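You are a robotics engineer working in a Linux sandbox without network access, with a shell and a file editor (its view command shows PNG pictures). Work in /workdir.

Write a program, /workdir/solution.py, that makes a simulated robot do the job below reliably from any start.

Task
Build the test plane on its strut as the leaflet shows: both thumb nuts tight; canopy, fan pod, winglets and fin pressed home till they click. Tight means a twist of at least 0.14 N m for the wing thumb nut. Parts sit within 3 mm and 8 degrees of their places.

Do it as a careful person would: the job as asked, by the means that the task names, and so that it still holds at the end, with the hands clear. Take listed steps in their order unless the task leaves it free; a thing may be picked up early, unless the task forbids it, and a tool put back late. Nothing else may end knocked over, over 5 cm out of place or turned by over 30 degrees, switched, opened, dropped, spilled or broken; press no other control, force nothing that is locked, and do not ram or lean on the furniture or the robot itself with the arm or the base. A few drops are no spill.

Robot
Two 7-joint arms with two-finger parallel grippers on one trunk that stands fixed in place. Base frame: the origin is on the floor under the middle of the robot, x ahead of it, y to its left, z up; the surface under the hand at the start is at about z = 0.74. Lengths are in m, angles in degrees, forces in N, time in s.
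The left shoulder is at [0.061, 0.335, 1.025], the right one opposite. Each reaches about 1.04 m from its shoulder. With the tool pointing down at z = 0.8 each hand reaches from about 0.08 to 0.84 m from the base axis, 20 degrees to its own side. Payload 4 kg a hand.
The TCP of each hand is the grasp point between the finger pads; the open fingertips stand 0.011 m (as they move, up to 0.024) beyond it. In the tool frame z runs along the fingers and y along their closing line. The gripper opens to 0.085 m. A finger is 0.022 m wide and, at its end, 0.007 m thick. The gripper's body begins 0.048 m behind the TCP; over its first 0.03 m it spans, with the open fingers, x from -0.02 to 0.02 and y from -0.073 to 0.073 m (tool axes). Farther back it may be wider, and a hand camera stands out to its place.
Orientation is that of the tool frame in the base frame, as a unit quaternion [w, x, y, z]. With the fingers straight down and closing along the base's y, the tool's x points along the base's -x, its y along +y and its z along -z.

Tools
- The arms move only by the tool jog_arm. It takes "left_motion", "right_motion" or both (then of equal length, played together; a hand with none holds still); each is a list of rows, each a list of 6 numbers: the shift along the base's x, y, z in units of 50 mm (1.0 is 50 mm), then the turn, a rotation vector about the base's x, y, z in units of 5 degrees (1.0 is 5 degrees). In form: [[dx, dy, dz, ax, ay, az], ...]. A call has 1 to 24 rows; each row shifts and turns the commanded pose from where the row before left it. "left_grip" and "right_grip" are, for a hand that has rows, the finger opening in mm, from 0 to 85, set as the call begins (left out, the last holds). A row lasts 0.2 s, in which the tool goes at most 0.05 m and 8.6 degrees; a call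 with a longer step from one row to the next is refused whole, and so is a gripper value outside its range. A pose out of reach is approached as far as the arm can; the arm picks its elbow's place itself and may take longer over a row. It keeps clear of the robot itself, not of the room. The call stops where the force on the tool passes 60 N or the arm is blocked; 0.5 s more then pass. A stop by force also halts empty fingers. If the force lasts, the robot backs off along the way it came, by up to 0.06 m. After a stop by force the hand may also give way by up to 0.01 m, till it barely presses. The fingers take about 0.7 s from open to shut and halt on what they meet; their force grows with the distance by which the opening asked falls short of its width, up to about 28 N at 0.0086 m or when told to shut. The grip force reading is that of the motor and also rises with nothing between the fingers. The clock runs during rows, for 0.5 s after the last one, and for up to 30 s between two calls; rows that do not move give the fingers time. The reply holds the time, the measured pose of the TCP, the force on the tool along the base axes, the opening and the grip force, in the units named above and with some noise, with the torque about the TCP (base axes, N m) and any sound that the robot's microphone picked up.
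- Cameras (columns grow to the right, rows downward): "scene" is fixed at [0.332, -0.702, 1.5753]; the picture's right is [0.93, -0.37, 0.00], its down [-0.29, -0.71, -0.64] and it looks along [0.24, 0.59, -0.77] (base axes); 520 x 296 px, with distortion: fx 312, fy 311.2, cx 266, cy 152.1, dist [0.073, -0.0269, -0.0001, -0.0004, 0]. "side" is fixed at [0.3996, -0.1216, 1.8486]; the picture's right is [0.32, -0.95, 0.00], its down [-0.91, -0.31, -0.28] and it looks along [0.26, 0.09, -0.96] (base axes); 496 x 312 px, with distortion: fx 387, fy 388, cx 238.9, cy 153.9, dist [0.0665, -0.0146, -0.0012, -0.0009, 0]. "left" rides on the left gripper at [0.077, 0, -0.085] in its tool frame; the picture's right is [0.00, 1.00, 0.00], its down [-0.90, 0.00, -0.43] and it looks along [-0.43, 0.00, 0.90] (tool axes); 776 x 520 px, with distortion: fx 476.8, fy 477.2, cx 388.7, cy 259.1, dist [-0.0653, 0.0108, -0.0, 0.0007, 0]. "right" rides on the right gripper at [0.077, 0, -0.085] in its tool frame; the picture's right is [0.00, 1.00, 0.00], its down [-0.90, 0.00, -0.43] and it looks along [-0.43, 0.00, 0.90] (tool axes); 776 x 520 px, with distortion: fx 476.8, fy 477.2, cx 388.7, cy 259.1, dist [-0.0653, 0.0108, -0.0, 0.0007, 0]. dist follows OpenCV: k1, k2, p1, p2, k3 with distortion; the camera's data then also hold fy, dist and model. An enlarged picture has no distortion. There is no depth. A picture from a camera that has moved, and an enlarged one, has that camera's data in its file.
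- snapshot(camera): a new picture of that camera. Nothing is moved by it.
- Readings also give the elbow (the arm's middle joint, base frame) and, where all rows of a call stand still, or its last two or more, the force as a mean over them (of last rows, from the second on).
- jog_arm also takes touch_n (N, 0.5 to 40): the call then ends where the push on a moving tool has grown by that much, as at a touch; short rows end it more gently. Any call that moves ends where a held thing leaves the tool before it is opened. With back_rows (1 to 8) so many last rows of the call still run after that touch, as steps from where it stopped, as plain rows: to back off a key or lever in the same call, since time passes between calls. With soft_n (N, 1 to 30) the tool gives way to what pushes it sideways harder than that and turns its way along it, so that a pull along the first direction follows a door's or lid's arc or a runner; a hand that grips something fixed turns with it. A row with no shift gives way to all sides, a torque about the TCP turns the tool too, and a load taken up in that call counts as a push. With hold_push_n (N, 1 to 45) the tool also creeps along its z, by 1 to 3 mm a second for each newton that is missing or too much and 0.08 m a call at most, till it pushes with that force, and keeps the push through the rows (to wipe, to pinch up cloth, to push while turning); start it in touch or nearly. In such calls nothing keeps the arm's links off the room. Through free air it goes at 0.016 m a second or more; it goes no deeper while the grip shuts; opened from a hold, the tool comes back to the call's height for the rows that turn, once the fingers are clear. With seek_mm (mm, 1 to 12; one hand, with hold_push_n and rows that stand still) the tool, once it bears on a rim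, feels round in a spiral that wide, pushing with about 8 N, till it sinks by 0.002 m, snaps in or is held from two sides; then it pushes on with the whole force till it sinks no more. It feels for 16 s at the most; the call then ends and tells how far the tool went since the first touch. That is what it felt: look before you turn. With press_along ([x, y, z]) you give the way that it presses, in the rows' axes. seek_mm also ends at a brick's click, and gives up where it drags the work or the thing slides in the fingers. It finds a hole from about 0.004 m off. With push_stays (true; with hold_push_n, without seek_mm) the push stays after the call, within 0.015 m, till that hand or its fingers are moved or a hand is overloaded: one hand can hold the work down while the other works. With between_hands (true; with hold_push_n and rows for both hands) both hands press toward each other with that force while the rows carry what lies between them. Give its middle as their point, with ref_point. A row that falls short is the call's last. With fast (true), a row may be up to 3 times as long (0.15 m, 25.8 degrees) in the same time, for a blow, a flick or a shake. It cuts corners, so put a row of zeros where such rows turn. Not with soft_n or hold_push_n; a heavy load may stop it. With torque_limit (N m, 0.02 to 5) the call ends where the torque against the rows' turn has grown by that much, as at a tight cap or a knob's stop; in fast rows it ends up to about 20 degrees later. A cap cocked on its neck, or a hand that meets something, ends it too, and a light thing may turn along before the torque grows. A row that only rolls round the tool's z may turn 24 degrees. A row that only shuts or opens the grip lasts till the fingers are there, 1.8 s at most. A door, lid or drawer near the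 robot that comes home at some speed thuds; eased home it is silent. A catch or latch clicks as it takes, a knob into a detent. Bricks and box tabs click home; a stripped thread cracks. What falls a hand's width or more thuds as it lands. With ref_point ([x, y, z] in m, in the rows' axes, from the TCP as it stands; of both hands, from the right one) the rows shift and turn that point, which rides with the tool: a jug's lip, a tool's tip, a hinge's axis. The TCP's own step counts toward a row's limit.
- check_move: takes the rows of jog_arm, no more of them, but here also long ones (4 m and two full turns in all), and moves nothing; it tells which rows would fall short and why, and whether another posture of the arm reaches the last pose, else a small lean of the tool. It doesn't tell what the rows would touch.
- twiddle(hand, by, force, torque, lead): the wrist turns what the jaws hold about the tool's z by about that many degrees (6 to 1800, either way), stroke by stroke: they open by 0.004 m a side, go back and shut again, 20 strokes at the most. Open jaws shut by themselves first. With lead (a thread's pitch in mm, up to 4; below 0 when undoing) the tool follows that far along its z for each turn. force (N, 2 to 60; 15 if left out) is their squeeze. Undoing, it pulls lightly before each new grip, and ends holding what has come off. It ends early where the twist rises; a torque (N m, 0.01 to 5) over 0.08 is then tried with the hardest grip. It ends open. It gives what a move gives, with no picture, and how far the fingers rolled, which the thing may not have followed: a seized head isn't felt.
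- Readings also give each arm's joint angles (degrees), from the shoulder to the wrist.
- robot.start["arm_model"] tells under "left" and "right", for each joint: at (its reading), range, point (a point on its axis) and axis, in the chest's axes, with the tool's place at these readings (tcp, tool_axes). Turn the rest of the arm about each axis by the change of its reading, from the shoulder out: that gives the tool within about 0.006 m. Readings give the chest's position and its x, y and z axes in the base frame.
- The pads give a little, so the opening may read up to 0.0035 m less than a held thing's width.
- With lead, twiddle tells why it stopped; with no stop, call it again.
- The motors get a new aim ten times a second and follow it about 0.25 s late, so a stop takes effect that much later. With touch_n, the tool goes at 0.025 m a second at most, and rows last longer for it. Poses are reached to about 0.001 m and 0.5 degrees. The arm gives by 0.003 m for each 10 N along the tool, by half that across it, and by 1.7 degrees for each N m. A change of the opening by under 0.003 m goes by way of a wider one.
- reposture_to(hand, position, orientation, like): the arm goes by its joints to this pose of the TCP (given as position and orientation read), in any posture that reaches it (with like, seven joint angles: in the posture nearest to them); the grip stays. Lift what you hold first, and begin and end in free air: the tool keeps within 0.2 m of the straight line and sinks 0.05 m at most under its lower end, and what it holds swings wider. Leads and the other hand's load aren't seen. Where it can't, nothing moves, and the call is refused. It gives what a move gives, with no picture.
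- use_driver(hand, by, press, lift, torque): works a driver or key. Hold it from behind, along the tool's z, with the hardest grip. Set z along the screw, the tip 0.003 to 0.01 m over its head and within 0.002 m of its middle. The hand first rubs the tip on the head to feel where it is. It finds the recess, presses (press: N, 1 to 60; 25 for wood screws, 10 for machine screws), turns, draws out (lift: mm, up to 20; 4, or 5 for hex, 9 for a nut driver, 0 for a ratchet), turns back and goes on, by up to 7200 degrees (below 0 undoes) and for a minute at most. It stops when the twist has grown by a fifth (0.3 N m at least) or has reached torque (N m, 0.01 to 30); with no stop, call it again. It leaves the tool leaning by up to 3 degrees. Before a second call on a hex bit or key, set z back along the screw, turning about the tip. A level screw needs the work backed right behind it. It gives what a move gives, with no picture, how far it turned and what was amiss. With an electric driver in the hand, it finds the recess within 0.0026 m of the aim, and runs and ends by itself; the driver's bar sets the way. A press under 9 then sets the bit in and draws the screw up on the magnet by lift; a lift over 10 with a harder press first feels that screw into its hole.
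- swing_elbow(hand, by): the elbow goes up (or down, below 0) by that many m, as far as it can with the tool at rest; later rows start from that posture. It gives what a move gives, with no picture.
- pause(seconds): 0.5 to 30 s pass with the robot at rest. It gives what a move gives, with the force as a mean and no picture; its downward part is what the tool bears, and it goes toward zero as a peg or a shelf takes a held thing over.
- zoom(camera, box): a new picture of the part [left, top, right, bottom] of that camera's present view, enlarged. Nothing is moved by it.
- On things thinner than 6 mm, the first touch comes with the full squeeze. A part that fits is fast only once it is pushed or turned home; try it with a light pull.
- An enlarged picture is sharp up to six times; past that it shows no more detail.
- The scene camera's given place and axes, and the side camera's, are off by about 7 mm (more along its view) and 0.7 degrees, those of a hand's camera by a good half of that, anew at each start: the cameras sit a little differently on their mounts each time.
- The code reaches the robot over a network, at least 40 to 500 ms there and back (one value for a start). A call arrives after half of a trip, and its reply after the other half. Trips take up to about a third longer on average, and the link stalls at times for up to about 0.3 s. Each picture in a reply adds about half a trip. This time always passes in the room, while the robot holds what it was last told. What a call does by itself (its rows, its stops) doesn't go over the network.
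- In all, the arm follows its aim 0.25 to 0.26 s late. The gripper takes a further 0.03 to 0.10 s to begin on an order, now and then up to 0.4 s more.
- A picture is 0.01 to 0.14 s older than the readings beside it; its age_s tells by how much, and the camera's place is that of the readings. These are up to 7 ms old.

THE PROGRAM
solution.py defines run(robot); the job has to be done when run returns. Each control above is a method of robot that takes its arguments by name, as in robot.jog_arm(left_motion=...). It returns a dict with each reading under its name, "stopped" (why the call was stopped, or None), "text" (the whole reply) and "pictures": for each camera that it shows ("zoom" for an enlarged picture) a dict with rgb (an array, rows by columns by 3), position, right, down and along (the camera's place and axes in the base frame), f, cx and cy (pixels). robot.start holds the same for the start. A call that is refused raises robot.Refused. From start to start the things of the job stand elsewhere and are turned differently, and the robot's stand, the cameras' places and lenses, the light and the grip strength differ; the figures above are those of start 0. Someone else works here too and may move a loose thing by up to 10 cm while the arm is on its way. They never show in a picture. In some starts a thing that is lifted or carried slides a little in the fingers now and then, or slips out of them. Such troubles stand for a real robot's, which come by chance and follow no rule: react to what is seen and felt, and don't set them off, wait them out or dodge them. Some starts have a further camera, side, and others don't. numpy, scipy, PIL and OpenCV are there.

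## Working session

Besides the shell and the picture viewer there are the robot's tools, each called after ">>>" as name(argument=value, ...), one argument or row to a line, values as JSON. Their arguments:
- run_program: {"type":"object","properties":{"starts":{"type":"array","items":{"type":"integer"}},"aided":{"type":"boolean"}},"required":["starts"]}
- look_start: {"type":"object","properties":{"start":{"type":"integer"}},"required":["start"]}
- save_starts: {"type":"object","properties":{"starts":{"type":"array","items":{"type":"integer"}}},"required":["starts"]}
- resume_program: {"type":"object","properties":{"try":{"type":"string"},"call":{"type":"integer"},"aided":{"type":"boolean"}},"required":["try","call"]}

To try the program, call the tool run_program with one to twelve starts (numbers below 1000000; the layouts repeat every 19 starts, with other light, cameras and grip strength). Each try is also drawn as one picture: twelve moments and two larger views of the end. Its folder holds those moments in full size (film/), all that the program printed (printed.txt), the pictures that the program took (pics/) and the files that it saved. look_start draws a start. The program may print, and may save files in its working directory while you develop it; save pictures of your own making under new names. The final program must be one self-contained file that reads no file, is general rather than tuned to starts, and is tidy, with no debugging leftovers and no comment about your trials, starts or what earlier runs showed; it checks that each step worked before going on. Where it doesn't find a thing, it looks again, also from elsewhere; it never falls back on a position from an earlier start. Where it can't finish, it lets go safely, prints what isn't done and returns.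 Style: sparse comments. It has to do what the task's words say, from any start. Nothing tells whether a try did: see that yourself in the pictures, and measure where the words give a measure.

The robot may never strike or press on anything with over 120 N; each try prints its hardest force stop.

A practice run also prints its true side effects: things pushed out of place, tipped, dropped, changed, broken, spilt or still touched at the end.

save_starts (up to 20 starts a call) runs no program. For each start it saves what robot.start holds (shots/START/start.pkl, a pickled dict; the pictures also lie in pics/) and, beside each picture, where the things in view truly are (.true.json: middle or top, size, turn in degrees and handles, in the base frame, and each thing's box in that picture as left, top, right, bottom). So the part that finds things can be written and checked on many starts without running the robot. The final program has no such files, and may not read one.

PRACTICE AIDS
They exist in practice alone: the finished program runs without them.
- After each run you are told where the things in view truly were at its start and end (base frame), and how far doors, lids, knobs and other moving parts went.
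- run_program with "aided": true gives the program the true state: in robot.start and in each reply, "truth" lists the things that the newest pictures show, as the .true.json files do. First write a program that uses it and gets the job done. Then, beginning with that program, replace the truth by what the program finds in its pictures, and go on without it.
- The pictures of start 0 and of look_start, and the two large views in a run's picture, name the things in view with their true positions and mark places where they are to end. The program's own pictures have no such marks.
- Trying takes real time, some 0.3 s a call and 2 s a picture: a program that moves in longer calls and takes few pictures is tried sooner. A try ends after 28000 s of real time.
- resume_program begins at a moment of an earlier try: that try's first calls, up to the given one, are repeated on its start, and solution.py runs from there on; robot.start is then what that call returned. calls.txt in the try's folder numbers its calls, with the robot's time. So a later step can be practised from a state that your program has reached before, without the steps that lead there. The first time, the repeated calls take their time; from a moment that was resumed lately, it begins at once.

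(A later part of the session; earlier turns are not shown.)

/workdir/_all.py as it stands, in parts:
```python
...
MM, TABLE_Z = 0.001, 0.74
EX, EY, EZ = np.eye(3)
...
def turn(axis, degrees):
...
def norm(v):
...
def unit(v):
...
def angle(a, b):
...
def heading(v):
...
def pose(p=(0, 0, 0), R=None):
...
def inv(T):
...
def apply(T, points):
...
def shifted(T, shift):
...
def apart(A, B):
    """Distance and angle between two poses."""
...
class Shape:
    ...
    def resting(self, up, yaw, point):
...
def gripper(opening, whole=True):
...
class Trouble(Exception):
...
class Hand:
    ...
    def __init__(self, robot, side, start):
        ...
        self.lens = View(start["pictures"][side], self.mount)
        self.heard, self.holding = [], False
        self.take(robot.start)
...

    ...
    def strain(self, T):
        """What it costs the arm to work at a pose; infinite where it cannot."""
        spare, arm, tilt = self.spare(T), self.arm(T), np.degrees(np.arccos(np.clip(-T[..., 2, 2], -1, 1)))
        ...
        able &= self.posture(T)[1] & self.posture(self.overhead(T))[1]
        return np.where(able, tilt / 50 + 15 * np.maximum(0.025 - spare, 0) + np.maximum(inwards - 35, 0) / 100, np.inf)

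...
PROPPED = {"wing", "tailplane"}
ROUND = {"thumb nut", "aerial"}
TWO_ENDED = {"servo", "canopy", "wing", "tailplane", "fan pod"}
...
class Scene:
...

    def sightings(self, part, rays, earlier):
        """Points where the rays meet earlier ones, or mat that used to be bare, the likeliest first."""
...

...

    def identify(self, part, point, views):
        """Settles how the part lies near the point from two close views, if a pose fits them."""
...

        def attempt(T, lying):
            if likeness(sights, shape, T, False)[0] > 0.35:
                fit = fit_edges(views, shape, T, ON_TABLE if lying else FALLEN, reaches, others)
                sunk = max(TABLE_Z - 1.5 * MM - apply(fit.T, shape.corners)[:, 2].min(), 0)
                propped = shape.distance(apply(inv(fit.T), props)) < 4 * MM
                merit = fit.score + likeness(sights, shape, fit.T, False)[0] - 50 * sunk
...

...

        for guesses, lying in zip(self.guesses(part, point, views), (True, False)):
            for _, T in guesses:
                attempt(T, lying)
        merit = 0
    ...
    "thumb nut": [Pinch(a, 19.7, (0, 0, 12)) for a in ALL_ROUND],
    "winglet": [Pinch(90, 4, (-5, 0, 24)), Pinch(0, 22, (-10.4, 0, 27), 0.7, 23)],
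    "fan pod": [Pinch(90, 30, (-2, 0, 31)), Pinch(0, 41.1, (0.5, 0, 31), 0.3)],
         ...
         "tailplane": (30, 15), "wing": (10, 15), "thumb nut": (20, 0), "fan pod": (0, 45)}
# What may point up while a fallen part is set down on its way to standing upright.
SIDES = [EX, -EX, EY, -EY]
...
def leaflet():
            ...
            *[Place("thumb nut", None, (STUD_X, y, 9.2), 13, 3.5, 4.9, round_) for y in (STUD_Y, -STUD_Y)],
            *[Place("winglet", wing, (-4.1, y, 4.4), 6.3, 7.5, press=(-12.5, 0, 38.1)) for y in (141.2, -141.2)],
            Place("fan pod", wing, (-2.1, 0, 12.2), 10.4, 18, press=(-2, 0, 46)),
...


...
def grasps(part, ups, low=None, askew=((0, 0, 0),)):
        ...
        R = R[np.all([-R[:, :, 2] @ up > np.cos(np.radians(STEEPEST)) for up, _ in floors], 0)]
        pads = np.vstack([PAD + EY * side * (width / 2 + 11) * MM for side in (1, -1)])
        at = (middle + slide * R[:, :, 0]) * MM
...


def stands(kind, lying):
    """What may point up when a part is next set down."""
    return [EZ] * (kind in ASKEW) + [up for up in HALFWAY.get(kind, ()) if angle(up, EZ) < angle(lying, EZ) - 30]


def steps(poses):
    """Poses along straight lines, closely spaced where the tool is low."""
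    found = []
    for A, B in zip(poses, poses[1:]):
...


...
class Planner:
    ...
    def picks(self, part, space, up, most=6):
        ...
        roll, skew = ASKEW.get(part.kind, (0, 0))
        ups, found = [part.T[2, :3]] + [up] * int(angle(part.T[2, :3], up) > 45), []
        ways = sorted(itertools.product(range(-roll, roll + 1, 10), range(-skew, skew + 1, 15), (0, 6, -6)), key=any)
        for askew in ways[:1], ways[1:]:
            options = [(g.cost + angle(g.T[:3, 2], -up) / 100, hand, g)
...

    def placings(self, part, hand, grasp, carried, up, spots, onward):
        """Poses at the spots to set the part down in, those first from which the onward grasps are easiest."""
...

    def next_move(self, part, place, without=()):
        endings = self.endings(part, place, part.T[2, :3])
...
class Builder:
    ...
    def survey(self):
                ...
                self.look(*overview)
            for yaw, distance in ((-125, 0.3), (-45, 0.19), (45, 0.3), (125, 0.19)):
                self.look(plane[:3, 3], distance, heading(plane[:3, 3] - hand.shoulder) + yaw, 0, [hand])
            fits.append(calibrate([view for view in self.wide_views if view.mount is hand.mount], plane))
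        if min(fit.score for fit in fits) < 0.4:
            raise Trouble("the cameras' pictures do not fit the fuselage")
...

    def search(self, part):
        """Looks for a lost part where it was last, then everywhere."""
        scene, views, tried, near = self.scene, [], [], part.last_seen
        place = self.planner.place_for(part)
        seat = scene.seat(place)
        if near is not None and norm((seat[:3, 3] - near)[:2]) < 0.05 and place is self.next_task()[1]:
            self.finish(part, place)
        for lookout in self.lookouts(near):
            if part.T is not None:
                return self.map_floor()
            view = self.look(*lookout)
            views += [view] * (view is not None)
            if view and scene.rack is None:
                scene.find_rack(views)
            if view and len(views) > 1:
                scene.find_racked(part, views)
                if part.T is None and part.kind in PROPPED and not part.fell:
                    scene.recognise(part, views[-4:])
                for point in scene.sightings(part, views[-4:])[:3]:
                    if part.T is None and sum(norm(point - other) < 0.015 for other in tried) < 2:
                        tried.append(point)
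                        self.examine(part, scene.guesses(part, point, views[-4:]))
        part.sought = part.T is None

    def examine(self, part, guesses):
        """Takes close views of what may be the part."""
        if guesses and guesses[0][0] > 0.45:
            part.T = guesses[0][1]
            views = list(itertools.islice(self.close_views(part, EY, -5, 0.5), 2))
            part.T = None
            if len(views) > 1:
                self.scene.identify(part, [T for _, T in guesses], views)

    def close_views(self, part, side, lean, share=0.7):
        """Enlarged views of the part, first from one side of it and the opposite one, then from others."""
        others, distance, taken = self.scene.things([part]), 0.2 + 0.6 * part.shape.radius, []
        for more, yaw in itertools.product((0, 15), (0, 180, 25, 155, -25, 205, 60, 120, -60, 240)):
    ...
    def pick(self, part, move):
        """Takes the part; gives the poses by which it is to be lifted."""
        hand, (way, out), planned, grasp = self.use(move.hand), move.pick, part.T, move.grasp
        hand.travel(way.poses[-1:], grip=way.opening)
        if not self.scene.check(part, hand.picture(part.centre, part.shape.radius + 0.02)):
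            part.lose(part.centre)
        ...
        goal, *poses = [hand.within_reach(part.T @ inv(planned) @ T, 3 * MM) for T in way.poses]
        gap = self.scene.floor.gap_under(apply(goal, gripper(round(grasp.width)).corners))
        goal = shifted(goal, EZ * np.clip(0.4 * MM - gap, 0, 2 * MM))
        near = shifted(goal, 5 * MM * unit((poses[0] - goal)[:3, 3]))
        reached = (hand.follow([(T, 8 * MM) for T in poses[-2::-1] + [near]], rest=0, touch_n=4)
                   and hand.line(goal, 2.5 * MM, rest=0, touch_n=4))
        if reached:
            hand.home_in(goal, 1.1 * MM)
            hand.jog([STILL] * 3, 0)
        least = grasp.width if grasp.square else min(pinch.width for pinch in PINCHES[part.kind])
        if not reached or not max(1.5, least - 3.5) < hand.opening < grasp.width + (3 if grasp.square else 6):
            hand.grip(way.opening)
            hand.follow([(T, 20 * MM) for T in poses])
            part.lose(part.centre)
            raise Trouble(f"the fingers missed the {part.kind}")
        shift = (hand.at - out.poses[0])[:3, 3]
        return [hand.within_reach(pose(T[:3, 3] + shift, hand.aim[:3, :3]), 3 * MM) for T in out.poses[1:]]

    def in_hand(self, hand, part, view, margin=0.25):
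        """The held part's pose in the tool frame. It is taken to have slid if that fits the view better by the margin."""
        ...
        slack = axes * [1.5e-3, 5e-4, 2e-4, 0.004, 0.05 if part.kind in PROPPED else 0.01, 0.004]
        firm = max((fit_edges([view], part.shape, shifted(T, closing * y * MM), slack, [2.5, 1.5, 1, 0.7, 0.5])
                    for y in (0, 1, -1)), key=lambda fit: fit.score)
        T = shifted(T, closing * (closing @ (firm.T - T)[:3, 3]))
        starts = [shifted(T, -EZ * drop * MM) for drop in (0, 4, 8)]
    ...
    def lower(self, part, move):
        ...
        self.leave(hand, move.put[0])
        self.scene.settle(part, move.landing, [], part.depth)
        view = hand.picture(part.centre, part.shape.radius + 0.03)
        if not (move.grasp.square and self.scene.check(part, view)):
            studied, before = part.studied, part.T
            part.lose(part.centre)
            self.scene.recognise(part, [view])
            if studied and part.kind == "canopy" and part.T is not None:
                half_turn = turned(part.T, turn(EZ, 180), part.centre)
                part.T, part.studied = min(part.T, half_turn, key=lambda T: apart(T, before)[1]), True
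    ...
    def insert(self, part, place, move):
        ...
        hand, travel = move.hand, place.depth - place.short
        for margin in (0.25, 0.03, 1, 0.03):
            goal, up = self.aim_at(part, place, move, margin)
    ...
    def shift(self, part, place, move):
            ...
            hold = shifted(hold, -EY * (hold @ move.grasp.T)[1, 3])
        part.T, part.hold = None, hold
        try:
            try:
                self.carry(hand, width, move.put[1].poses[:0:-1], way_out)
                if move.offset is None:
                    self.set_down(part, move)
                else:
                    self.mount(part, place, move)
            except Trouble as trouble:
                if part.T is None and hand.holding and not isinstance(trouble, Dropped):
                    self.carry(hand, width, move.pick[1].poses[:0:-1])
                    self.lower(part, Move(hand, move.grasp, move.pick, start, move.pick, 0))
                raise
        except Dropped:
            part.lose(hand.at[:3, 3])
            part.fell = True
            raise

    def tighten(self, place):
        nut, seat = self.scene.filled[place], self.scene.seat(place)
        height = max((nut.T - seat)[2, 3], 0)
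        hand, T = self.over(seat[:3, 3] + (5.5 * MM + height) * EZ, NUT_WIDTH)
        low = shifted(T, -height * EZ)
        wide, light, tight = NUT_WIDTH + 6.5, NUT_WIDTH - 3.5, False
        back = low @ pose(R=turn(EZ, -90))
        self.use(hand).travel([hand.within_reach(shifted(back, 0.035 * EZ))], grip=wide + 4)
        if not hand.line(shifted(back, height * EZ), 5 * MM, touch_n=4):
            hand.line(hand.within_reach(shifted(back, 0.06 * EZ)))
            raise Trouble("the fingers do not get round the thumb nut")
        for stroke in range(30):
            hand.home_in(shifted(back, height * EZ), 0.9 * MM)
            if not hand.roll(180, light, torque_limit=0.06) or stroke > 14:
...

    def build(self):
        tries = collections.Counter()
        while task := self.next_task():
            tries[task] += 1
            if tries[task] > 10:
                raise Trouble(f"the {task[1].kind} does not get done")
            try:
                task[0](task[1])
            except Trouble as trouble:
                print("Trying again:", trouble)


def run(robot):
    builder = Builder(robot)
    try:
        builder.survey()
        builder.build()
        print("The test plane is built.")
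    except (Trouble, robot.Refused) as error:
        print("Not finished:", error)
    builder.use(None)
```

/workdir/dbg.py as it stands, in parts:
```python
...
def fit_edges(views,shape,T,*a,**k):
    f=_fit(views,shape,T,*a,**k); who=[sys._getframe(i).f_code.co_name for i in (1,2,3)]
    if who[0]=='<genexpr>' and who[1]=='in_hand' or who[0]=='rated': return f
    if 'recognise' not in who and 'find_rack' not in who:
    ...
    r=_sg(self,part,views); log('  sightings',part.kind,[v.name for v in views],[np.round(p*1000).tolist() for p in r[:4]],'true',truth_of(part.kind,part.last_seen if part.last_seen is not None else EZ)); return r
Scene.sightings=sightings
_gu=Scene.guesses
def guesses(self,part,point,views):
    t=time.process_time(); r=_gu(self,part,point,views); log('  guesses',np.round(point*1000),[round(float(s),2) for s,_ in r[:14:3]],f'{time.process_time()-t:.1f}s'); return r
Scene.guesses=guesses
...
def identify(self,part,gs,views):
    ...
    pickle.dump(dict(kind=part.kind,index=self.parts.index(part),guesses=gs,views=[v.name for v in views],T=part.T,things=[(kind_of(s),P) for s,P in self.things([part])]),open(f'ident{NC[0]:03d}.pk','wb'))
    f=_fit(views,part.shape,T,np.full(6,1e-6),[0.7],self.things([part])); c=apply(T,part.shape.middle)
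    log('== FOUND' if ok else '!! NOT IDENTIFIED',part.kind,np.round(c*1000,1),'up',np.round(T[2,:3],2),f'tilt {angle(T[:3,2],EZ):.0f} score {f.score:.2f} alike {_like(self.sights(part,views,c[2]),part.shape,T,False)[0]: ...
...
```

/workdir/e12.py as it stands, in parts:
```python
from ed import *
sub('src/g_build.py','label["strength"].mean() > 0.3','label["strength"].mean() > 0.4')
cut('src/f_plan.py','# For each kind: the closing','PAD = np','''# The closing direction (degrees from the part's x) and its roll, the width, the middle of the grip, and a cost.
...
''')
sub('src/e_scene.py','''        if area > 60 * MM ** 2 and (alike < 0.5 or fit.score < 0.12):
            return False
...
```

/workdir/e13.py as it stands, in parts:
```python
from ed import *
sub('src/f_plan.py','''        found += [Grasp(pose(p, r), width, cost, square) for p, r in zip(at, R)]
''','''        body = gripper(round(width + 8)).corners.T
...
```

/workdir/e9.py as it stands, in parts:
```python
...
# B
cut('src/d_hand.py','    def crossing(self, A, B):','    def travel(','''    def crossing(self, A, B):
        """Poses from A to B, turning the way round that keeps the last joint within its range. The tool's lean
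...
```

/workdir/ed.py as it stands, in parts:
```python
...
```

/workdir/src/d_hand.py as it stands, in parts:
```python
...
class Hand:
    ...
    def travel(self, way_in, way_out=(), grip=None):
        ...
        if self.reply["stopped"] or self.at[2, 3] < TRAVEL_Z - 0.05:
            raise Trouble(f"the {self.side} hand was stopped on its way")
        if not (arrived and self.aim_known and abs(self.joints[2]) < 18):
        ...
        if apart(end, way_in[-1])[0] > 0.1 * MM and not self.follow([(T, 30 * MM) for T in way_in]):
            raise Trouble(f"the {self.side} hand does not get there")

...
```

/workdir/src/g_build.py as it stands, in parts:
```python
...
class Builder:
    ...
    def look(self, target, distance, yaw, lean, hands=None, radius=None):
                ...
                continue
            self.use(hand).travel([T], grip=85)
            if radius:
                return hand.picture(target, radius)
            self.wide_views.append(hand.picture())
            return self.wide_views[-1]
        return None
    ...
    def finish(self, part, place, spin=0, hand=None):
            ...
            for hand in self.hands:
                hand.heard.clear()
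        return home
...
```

```bash
cd /workdir && python3 - <<'E'
from ed import *
sub('src/e_scene.py','''        def attempt(T, lying):
            if likeness(sights, shape, T, False)[0] > 0.35:''','''        def attempt(T, lying, least=0.45):
            if likeness(sights, shape, T, False)[0] > least:''')
sub('src/e_scene.py','''            for _, T in guesses:
                attempt(T, lying)''','''            for _, T in guesses:
                attempt(T, lying, 0.2)''')
sub('src/e_scene.py','propped = shape.distance(apply(inv(fit.T), props)) < 4 * MM','propped = part.kind == "fan pod" or shape.distance(apply(inv(fit.T), props)) < 4 * MM')
sub('src/e_scene.py','''ROUND = {"thumb nut", "aerial"}''','''ROUND, PLATES = {"thumb nut", "aerial"}, {"winglet", "fin"}''')
# search
cut('src/g_build.py','    def search(self','    def close_views(','''    def search(self, part):
        """Looks for a lost part where it was last, then everywhere."""
        scene, views, rays, tried, near = self.scene, [], [], [], part.last_seen
        place = self.planner.place_for(part)
        if near is not None and norm((scene.seat(place)[:3, 3] - near)[:2]) < 0.05 and place is self.next_task()[1]:
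            self.finish(part, place)
        for view in filter(None, (self.look(*lookout) for lookout in self.lookouts(near) if part.T is None)):
            views.append(view)
            if scene.rack is None:
                scene.find_rack(views)
            scene.find_racked(part, views)
            if part.T is None and part.kind in PROPPED and not part.fell and len(views) > 1:
                scene.recognise(part, views[-4:])
            latest = scene.rays(part, view)
            for point in scene.sightings(part, latest, rays)[:3]:
                if part.T is None and sum(norm(point - other) < 0.015 for other in tried) < 2:
                    tried.append(point)
                    self.examine(part, point, views)
            rays += latest
        part.sought = part.T is None
        self.map_floor()

    def examine(self, part, point, views):
        """Takes close views of what may be the part."""
        views = best_views(views, part.shape, pose(point - part.shape.middle), self.scene.things([part]), 3)
        score, T = max(itertools.chain(*self.scene.guesses(part, point, views), [(0, None)]), key=lambda guess: guess[0])
        if score > 0.4:
            part.T = T
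            try:
                views = list(itertools.islice(self.close_views(part, EY, -5, 0.5), 2))
            finally:
                part.T = None
            if len(views) > 1:
                self.scene.identify(part, point, views)

''')
# planner
sub('src/f_plan.py','''    "winglet": [Pinch(90, 4, (-5, 0, 24)), Pinch(0, 22, (-10.4, 0, 27), 0.7, 23)],''','''    "winglet": [Pinch(90, 4, (-5, 0, 24)), Pinch(0, 22, (-10.4, 0, 27), 0.7, 23), Pinch(0, 25, (-7, 0, 19), 0.8, 23)],''')
cut('src/f_plan.py','# What may point up while','PAD = ','''# What may point up as a fallen part is set down on its way to standing upright, and once it has come to rest.
SIDES = [(up, up) for up in (EX, -EX, EY, -EY)]
HALFWAY = {"nose weight": SIDES, "battery": SIDES, "receiver": SIDES, "servo": SIDES[2:], "fan pod": SIDES[2:],
           "thumb nut": [(turn(EZ, a) @ EX,) * 2 for a in range(0, 360, 30)],
           "canopy": [(turn(axis, a) @ EZ, EZ) for axis, tip in ((EX, 40), (EY, 65)) for a in (tip, -tip)],
           **dict.fromkeys(PLATES, [(EY, EY), (turn(EX, -20) @ EZ, EY)])}
''')
cut('src/f_plan.py','def stands(kind','def steps(','''def stands(kind, lying):
    """What may point up as a part is next set down, and after that."""
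    best = EY if kind in PLATES else EZ
    ways = [(EZ, EZ)] * (kind in ASKEW) + HALFWAY.get(kind, [])
    return [(up, landed) for up, landed in ways if up is EZ or angle(up, best) < angle(lying, best) - 30]


''')
sub('src/f_plan.py','''        pads = np.vstack([PAD''','''        if part.kind in ROUND and square:
            R = R[np.all([np.abs(R[:, :, 1] @ up) < 0.1 for up in ups if abs(up[2]) < 0.9] + [np.ones(len(R))], 0)]
        pads = np.vstack([PAD''')
sub('src/f_plan.py','for y in (141.2, -141.2)]','for y in (-141.2, 141.2)]')
sub('src/f_plan.py','''        for askew in ways[:1], ways[1:]:''','''        for askew in ways[:1], ways[1:] * (len(ups) == 1):''')
cut('src/f_plan.py','    def placings(self','    def next_move(','''    def placings(self, part, hand, grasp, carried, landed, spots, onward):
        """Poses at the spots to set the part down in, those first from which the onward grasps are easiest."""
        options = []
        for i, point in enumerate(spots):
            goals = np.array([part.shape.resting(carried, yaw, point) for yaw in range(0, 360, 30)])
            for goal, strain in zip(goals, hand.strain(goals @ grasp.T)):
                if strain < np.inf:
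                    options.append((strain + (self.rated(onward, part.shape.landed(goal, landed)) + [(9,)])[0][0] + i / 30, goal))
        return [goal for _, goal in sorted(options, key=lambda option: option[0])[:8]]

    def relay(self, part, place, without=()):
        """A carry to a spot on the mat from which the part gets to its place, or at least nearer to that."""
        space, later = self.space(part, without), self.space(part, without, self.scene.planned(place))
        shape, lying, fallback = part.shape, part.T[2, :3], None
        spots = {hand: list(self.spots(part, hand, np.r_[0.5, self.scene.seat(place)[1, 3] / 2, TABLE_Z])) for hand in self.hands}
        rest = max(shape.stances, key=lambda up: up @ lying)
        for up, landed in stands(part.kind, lying) + [(lying, rest)] * int(angle(lying, EZ) > 30):
            picks = self.picks(part, space, up)
            endings = picks and self.endings(part, place, landed)
            turns = [(3 + g.cost, hand, g) for higher, _ in stands(part.kind, landed) if picks and landed is not EZ
                     for g in grasps(part, [landed, higher]) for hand in self.hands]
            for onward, (cost, hand, grasp, pick) in itertools.product(filter(None, (endings[:60], turns)), picks):
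                for goal in self.placings(part, hand, grasp, up if grasp.square else lying, landed, spots[hand], onward):
                    put = space.visit(hand, grasp, shape, goal, extras=(14,))
                    if not put:
                        continue
                    move = Move(hand, grasp, pick, goal, put, cost - pick[0].cost - pick[1].cost)
                    move.landing = shape.landed(goal, landed)
                    if onward is turns:
                        costs = (c for c, h, g in self.rated(turns, move.landing)[:4] if later.visit(h, g, shape, move.landing))
                    else:
                        costs = (m.cost for m in [self.direct(part, move.landing, place, later, endings)] if m)
                    for more in costs:
                        move.cost += more
                        return move
                    if angle(lying, landed) > 30 or norm(goal[:3, 3] - part.T[:3, 3]) > 0.1:
                        fallback = fallback or move
        if fallback:
            fallback.cost += 9
        return fallback

''')
sub('src/f_plan.py','''[up] * int(angle(part.T[2, :3], up) > 45), []''','''[up] * int(angle(part.T[2, :3], up) > 30), []''')
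# hand
sub('src/d_hand.py','self.heard, self.holding = [], False','self.heard, self.failed, self.holding = [], [], False')
sub('src/d_hand.py','''        return np.where(able, tilt / 50 + 15 * np.maximum(0.025 - spare, 0) + np.maximum(inwards - 35, 0) / 100, np.inf)''','''        cost = tilt / 50 + 15 * np.maximum(0.025 - spare, 0) + np.maximum(inwards - 35, 0) / 100
        for F in self.failed:
            cost += (norm((T - F)[..., :3, 3]) < 0.025) & (np.einsum("...ij,ij", T[..., :3, :3], F[:3, :3]) > 2.94)
        return np.where(able, cost, np.inf)''')
sub('src/d_hand.py','"""What it costs the arm to work at a pose; infinite where it cannot."""','"""What it costs the arm to work at a pose: more where it has failed before, infinite where it cannot."""')
# pick
cut('src/g_build.py','        gap = self.scene.floor.gap_under(apply(goal','        shift = (hand.at - out.poses[0])','''        gap = self.scene.floor.gap_under(apply(goal, gripper(round(grasp.width)).corners))
        flat = apply(part.T, part.shape.corners)[:, 2].max() < TABLE_Z + 11 * MM and part.kind not in PROPPED
        goal = shifted(goal, EZ * np.clip((0.4 - 0.8 * flat) * MM - gap, -2 * MM * flat, 2 * MM))
        near = shifted(goal, 5 * MM * unit((poses[0] - goal)[:3, 3]))
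        if hand.follow([(T, 8 * MM) for T in poses[-2::-1] + [near]], rest=0, touch_n=4):
            if hand.line(goal, 2.5 * MM, rest=0, touch_n=4):
                hand.home_in(goal, 1.1 * MM)
        reached = apart(hand.at, goal)[0] < 3 * MM
        if reached:
            hand.jog([STILL] * 3, 0)
        widths = [grasp.width] if grasp.square else [grasp.width + 3] + [pinch.width for pinch in PINCHES[part.kind]]
        wedge = 6 * (part.kind in PLATES and grasp.width > 5)
        if not reached or not max(1.5, min(widths) - 3.5 - 1.5 * wedge) < hand.opening < widths[0] + 3 + wedge:
            hand.grip(way.opening)
            hand.follow([(T, 20 * MM) for T in poses])
            part.lose(part.centre)
            raise Trouble(f"the fingers missed the {part.kind}")
''')
sub('src/g_build.py','''        hand, (way, out), planned, grasp = self.use(move.hand), move.pick, part.T, move.grasp
''','''        hand, (way, out), planned, grasp = self.use(move.hand), move.pick, part.T, move.grasp
        hand.failed.append(way.poses[0])
''')
sub('src/g_build.py','''        shift = (hand.at - out.poses[0])[:3, 3]
        return''','''        hand.failed.pop()
        shift = (hand.at - out.poses[0])[:3, 3]
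        return''')
cut('src/g_build.py','        firm = max((fit_edges','        T = shifted(T, closing','''        starts = [shifted(T, closing * y * MM) for y in (0, 1, -1)]
        if part.kind in PLATES and hand.opening > 8:
            # Held by its edges, a plate settles along their wedge and turns in its own plane.
            wedge = T[:3, 2] - closing * (closing @ T[:3, 2])
            starts += [shifted(T, wedge * along * MM) for along in (3, -3, -6, -9, -12)]
            slack = np.c_[slack, np.r_[wedge, 0, 0, 0] * 1.5e-3, np.r_[0, 0, 0, T[:3, 1]] * 0.05]
        firm = max((fit_edges([view], part.shape, start, slack, [2.5, 1.5, 1, 0.7, 0.5]) for start in starts),
                   key=lambda fit: fit.score - 10 * apart(fit.T, T)[0])
''')
sub('src/g_build.py','''        T = shifted(T, closing * (closing @ (firm.T - T)[:3, 3]))''','''        T = shifted(T, closing * (closing @ (firm.T - T)[:3, 3]))''')
sub('src/g_build.py','for margin in (0.25, 0.03, 1, 0.03):','for margin in (0.25 - 0.15 * part.fell, 0.03, 1, 0.03):')
cut('src/g_build.py','        self.scene.settle(part, move.landing, [], part.depth)','            if studied and part.kind','''        self.scene.settle(part, move.landing, [], part.depth)
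        view = hand.picture(part.centre, part.shape.radius + 0.03)
        if not (move.grasp.square and apart(move.goal, move.landing)[1] < 30 and self.scene.check(part, view)):
            studied, before = part.studied, part.T
            part.lose(part.centre)
            if not part.fell and part.kind in ASKEW:
                self.scene.recognise(part, [view])
''')
cut('src/g_build.py','        part.T, part.hold = None, hold','    def tighten(','''        part.T, part.hold = None, hold
        try:
            try:
                self.carry(hand, width, move.put[1].poses[:0:-1], way_out)
                if move.offset is None:
                    self.set_down(part, move)
                else:
                    self.mount(part, place, move)
            except Dropped:
                raise
            except Trouble:
                hand.failed.append(move.put[0].poses[0])
                if hand.holding:
                    self.carry(hand, width, move.pick[1].poses[:0:-1])
                    self.lower(part, Move(hand, move.grasp, move.pick, start, move.pick, 0))
                raise
        except Trouble as trouble:
            if hand.holding:
                if not isinstance(trouble, Dropped):
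                    self.let_go(hand)
                part.lose(hand.at[:3, 3])
                part.fell, hand.holding = True, False
            raise

    def let_go(self, hand):
        """Lowers what the hand holds until it touches, and leaves it there."""
        hand.line(shifted(hand.aim, EZ * (TABLE_Z - hand.aim[2, 3])), 10 * MM, touch_n=2)
        hand.grip(hand.opening + 12)
        hand.line(hand.overhead(hand.at))

''')
cut('src/g_build.py','    def build(self):',None,'''    def build(self):
        tries = collections.Counter()
        while task := self.next_task():
            tries[task] += 1
            if tries[task] > 14:
                raise Trouble(f"the {task[1].kind} does not get done")
            try:
                task[0](task[1])
            except Trouble as trouble:
                print("Trying again:", trouble)

    def not_done(self):
        places = self.scene.places if self.scene else leaflet()
        missing = [f"{place.kind} not mounted" for place in places if not self.scene or place not in self.scene.filled]
        return missing + ["thumb nut not tight" for place in places if place.kind == "thumb nut" and place not in self.tight]


def run(robot):
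    builder = Builder(robot)
    try:
        builder.survey()
        builder.build()
    except (Trouble, robot.Refused) as error:
        print("Giving up:", error)
    for hand in builder.hands:
        try:
            hand.travel([hand.home])
        except Trouble as trouble:
            print("Not withdrawn:", trouble)
    print("Not done: " + ", ".join(builder.not_done()) if builder.not_done() else "The test plane is built.")
''')
cut('src/g_build.py','            for yaw, distance in ((-125, 0.3)','        if min(fit.score','''            for aside in (0, 25, -25):
                for yaw, distance in ((-125, 0.3), (-45, 0.19), (45, 0.3), (125, 0.19)):
                    self.look(plane[:3, 3], distance, heading(plane[:3, 3] - hand.shoulder) + yaw + aside, 0, [hand])
                fit = calibrate([view for view in self.wide_views if view.mount is hand.mount], plane)
                if fit.score > 0.45:
                    break
            fits.append(fit)
''')
sub('src/g_build.py','if min(fit.score for fit in fits) < 0.4:','if min(fit.score for fit in fits) < 0.3:')
# dbg
cut('dbg.py','def sightings(self','Scene.sightings=sightings','''def sightings(self,part,rays,earlier):
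    r=_sg(self,part,rays,earlier); log('  sightings',part.kind,len(rays),len(earlier),[np.round(p*1000).tolist() for p in r[:4]],'true',truth_of(part.kind,part.last_seen if part.last_seen is not None else EZ)); return r
''')
sub('dbg.py',"[round(float(s),2) for s,_ in r[:14:3]]","[[round(float(s),2) for s,_ in x[:2]] for x in r]")
cut('dbg.py','def identify(self','    f=_fit(views,part','''def identify(self,part,point,views):
    t=time.process_time(); _id(self,part,point,views); t=time.process_time()-t; ok=part.T is not None; gs=[pose(point-part.shape.middle)]; T=part.T if ok else gs[0]
    pickle.dump(dict(kind=part.kind,index=self.parts.index(part),point=point,guesses=gs,views=[v.name for v in views],T=part.T,things=[(kind_of(s),P) for s,P in self.things([part])]),open(f'ident{NC[0]:03d}.pk','wb'))
''')
sub('dbg.py',"or who[0]=='rated'","or who[0] in('rated','attempt')")
E
cat sim_rec.py; python3 -c "import dev"; python3 -m pyflakes _all.py
```

```text
from sim_plan import *
def U(*v): return unit(np.array(v,float))
CASES={'nose weight':[U(1,0,0)],'battery':[U(0,1,0),U(1,0,0),U(0,0,-1)],'receiver':[U(1,0,0),U(0,1,0),U(0,0,-1)],'servo':[U(0,1,0),U(1,0,.3),U(-.5,0,-1)],
'canopy':[U(0,1,0),U(0,0,-1)],'thumb nut':[U(1,0,0),U(0,0,-1)],'winglet':[U(0,1,0),U(0,-1,0)],'fan pod':[U(0,.9,.42),U(1,0,0),U(0,0,-1)],'aerial':[U(1,0,-.06)],'fin':[U(0,1,0),U(0,-1,0)]}
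def settle_up(kind,up):
    if kind=='canopy' and 0.2<up[2]<0.99: return EZ
    return up
def trial(kind,up,rng):
    s=rng.integers(19); sc,hands=world(s); pl=Planner(sc,hands)
    places=[p for p in sc.places if p.kind==kind]; place=places[rng.integers(len(places))]
    for q in sc.places:
        p=[p for p in sc.parts if p.kind==q.kind and not p.mounted][0]
        if q is place: break
        p.T=sc.seat(q); p.mounted=True; sc.filled[q]=p
    for o in sc.parts:
        if o.kind==kind and o is not p and not o.mounted: o.T=None
    room=sc.floor.room(sc.things([p]))
    while True:
        u=rng.random(); pt=p.centre*u+sc.seat(place)[:3,3]*(1-u)+rng.normal(0,0.06,3)
        if room[sc.floor.cell(pt)]>p.shape.radius*0.8: break
    p.T=p.shape.resting(up,rng.random()*360,pt); p.depth=0; out=[]
    for k in range(6):
        c=pl.choose(place)
        if not c: return 'FAIL',f'{s} {np.round(pt[:2],2)} '+'|'.join(out)
        q,m=c; out.append((q.kind+' ')*(q is not p)+tell(m,q)); 
        if m.offset is not None and m.place is place: return k+1,'|'.join(out)
        q.T=q.shape.landed(m.landing,settle_up(q.kind,m.landing[2,:3])) if m.offset is None else m.landing; q.depth=0 if m.offset is None else RACK_DEPTH
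    return 'LOOP',f'{s} {np.round(pt[:2],2)} '+'|'.join(out)
if __name__=='__main__':
  Move.place=property(lambda m:PL[0]) if not hasattr(Move,'place') and 'place' not in Move.__init__.__code__.co_varnames else None
  PL=[None]; _ch=Planner.choose
  def ch(s,place): PL[0]=place; return _ch(s,place)
  Planner.choose=ch
  if Move.place is None: del Move.place
  n=int(sys.argv[2]); verbose=len(sys.argv)>3
  for kind in sys.argv[1].split(','):
    for up in CASES[kind]:
        rng=np.random.default_rng(1); t0=time.time(); r=[trial(kind,up,rng) for _ in range(n)]
        print(kind,np.round(up,1),[a for a,_ in r],f'{(time.time()-t0)/n:.0f}s',flush=True)
        for a,b in r:
            if verbose or isinstance(a,str): print('    ',a,b)
python3.13: No module named pyflakes
```

```bash
cd /workdir && python3 - <<'E'
from ed import *
sub('src/g_build.py','''        hand.failed.append(way.poses[0])
''','')
sub('src/g_build.py','''        hand.failed.pop()
''','')
sub('src/g_build.py','''            hand.grip(way.opening)
            hand.follow([(T, 20 * MM) for T in poses])
''','''            hand.failed.append(goal)
            hand.grip(way.opening)
            hand.follow([(T, 20 * MM) for T in poses])
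''')
sub('src/d_hand.py','[..., :3, 3]) < 0.025) &','[..., :3, 3]) < 0.09) &')
sub('src/d_hand.py','''            raise Trouble(f"the {self.side} hand was stopped on its way")''','''            self.failed.append(way_in[-1])
            raise Trouble(f"the {self.side} hand was stopped on its way")''')
sub('src/d_hand.py','''            raise Trouble(f"the {self.side} hand does not get there")''','''            self.failed.append(way_in[-1])
            raise Trouble(f"the {self.side} hand does not get there")''')
sub('src/g_build.py','''                hand.heard.clear()''','''                hand.heard, hand.failed = [], []''')
sub('src/g_build.py','''            self.use(hand).travel([T], grip=85)
            if radius:''','''            try:
                self.use(hand).travel([T], grip=85)
            except Trouble:
                continue
            if radius:''')
sub('src/g_build.py','''            try:
                views = list(itertools.islice(self.close_views(part, EY, -5, 0.5), 2))
            finally:
                part.T = None
''','''            views = list(itertools.islice(self.close_views(part, EY, -5, 0.5), 2))
            part.T = None
''')
sub('sim_rec.py',"    if kind=='canopy' and 0.2<up[2]<0.99: return EZ\n","")
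E
python3 -c "import dev"; (timeout 570 python3 sim_rec.py "winglet,fin,aerial,fan pod,thumb nut" 5 > /tmp/a.txt 2>&1 &  timeout 570 python3 sim_rec.py "canopy,servo,nose weight,receiver,battery" 5 > /tmp/b.txt 2>&1; wait); cat /tmp/a.txt /tmp/b.txt | cut -c1-220
```

```text
winglet [0. 1. 0.] ['LOOP', 'FAIL', 'FAIL', 1, 2] 2s
     LOOP 8 [ 0.68 -0.3 ] r>relay w22 0/0 c9.7|l>relay w22 0/0 c9.8|l>relay w22 0/0 c9.7|l>relay w22 0/0 c9.8|l>relay w22 0/0 c9.7|l>relay w22 0/0 c9.8
     FAIL 5 [ 0.63 -0.01] 
     FAIL 15 [ 0.71 -0.14] 
winglet [ 0. -1.  0.] ['LOOP', 'FAIL', 'FAIL', 'LOOP', 'LOOP'] 2s
     LOOP 8 [ 0.68 -0.3 ] r>relay w22 0/0 c5.3|r>relay w22 0/0 c5.4|r>relay w22 0/0 c5.4|r>relay w22 0/0 c5.4|r>relay w22 0/0 c5.4|r>relay w22 0/0 c5.4
     FAIL 5 [ 0.63 -0.01] 
     FAIL 15 [ 0.71 -0.14] 
     LOOP 9 [ 0.47 -0.25] r>relay w22 0/0 c5.3|l>relay w22 0/0 c5.3|l>relay w22 0/0 c5.3|l>relay w22 0/0 c5.3|l>relay w22 0/0 c5.3|l>relay w22 0/0 c5.3
     LOOP 13 [ 0.78 -0.24] r>relay w25 10/10 c5.7|l>relay w22 0/0 c5.3|l>relay w22 0/0 c5.3|l>relay w22 0/0 c5.3|l>relay w22 0/0 c5.3|l>relay w22 0/0 c5.3
fin [0. 1. 0.] [2, 1, 2, 2, 'FAIL'] 1s
     FAIL 0 [ 0.61 -0.11] 
fin [ 0. -1.  0.] [2, 'LOOP', 3, 2, 'FAIL'] 1s
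     LOOP 9 [ 0.67 -0.25] r>relay w29 0/0 c5.2|r>relay w29 0/0 c5.2|r>relay w29 0/0 c5.2|r>relay w29 0/0 c5.2|r>relay w29 0/0 c5.2|r>relay w29 0/0 c5.2
     FAIL 0 [ 0.61 -0.11] 
aerial [ 1.   0.  -0.1] ['FAIL', 'FAIL', 'FAIL', 'FAIL', 'FAIL'] 0s
     FAIL 8 [ 0.73 -0.31] 
     FAIL 9 [ 0.73 -0.09] 
     FAIL 15 [ 0.8  -0.24] 
     FAIL 10 [ 0.71 -0.12] 
     FAIL 16 [ 0.78 -0.22] 
fan pod [0.  0.9 0.4] [1, 2, 1, 1, 2] 1s
fan pod [1. 0. 0.] [2, 'FAIL', 2, 2, 1] 1s
     FAIL 9 [0.57 0.25] 
fan pod [ 0.  0. -1.] ['LOOP', 'LOOP', 3, 3, 3] 3s
     LOOP 8 [ 0.43 -0.2 ] r>relay w30 0/0 c3.7|r>relay w30 8/8 c3.9|r>relay w30 8/8 c3.9|r>relay w30 8/8 c3.9|r>relay w30 8/8 c3.9|r>relay w30 8/8 c3.9
     LOOP 9 [0.57 0.25] l>relay w41 0/0 c4.0|r>relay w30 8/8 c3.9|r>relay w30 8/8 c3.9|r>relay w30 8/8 c3.9|r>relay w30 8/8 c3.9|r>relay w30 8/8 c3.9
thumb nut [1. 0. 0.] ['FAIL', 'FAIL', 'FAIL', 'FAIL', 'FAIL'] 1s
     FAIL 8 [0.56 0.1 ] 
     FAIL 16 [ 0.56 -0.11] 
     FAIL 18 [0.7  0.11] 
     FAIL 5 [0.73 0.13] 
     FAIL 8 [ 0.68 -0.01] 
thumb nut [ 0.  0. -1.] [3, 'FAIL', 'LOOP', 'FAIL', 'LOOP'] 7s
     FAIL 16 [ 0.56 -0.11] r>relay w20 0/0 c3.5|l>relay w20 45/45 c4.9
     LOOP 18 [0.7  0.11] l>relay w20 20/20 c4.3|r>relay w20 0/0 c3.5|r>relay w20 0/0 c3.5|r>relay w20 0/0 c3.5|r>relay w20 0/0 c3.5|r>relay w20 0/0 c3.5
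     FAIL 5 [0.73 0.13] 
     LOOP 8 [ 0.68 -0.01] r>relay w19 31/31 c6.0|r>relay w20 0/0 c3.5|r>relay w20 0/0 c3.5|r>relay w20 0/0 c3.5|r>relay w20 0/0 c3.5|r>relay w20 0/0 c3.5
canopy [0. 1. 0.] ['LOOP', 'LOOP', 'LOOP', 'LOOP', 'LOOP'] 6s
     LOOP 8 [0.52 0.18] l>relay w23 0/0 c5.1|l>relay w23 3/3 c5.2|l>relay w23 3/3 c5.2|l>relay w23 3/3 c5.2|l>relay w23 3/3 c5.2|l>relay w23 3/3 c5.2
     LOOP 9 [0.55 0.03] l>relay w23 5/5 c5.2|l>relay w23 3/3 c5.2|l>relay w23 3/3 c5.2|l>relay w23 3/3 c5.2|l>relay w23 3/3 c5.2|l>relay w23 3/3 c5.2
     LOOP 2 [0.65 0.66] l>relay w23 0/0 c5.1|l>relay w23 3/3 c5.2|l>relay w23 3/3 c5.2|l>relay w23 3/3 c5.2|l>relay w23 3/3 c5.2|l>relay w23 3/3 c5.2
     LOOP 8 [0.56 0.19] l>relay w23 0/0 c5.5*|l>relay w23 3/3 c5.2|l>relay w23 3/3 c5.2|l>relay w23 3/3 c5.2|l>relay w23 3/3 c5.2|l>relay w23 3/3 c5.2
     LOOP 6 [ 0.53 -0.18] r>relay w23 0/0 c5.1|r>relay w23 3/3 c5.2|r>relay w23 3/3 c5.2|r>relay w23 3/3 c5.2|r>relay w23 3/3 c5.2|r>relay w23 3/3 c5.2
canopy [ 0.  0. -1.] [3, 2, 3, 3, 2] 1s
servo [0. 1. 0.] [2, 2, 3, 3, 3] 1s
servo [1.  0.  0.3] [2, 2, 1, 1, 2] 1s
servo [-0.4  0.  -0.9] [5, 4, 6, 4, 5] 1s
nose weight [1. 0. 0.] [2, 2, 1, 1, 2] 1s
receiver [1. 0. 0.] [2, 2, 1, 2, 2] 2s
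receiver [0. 1. 0.] [2, 3, 2, 3, 3] 2s
receiver [ 0.  0. -1.] [3, 2, 3, 3, 4] 2s
battery [0. 1. 0.] [2, 4, 3, 3, 3] 3s
battery [1. 0. 0.] [1, 1, 1, 1, 2] 1s
battery [ 0.  0. -1.] [2, 2, 2, 2, 4] 1s
```

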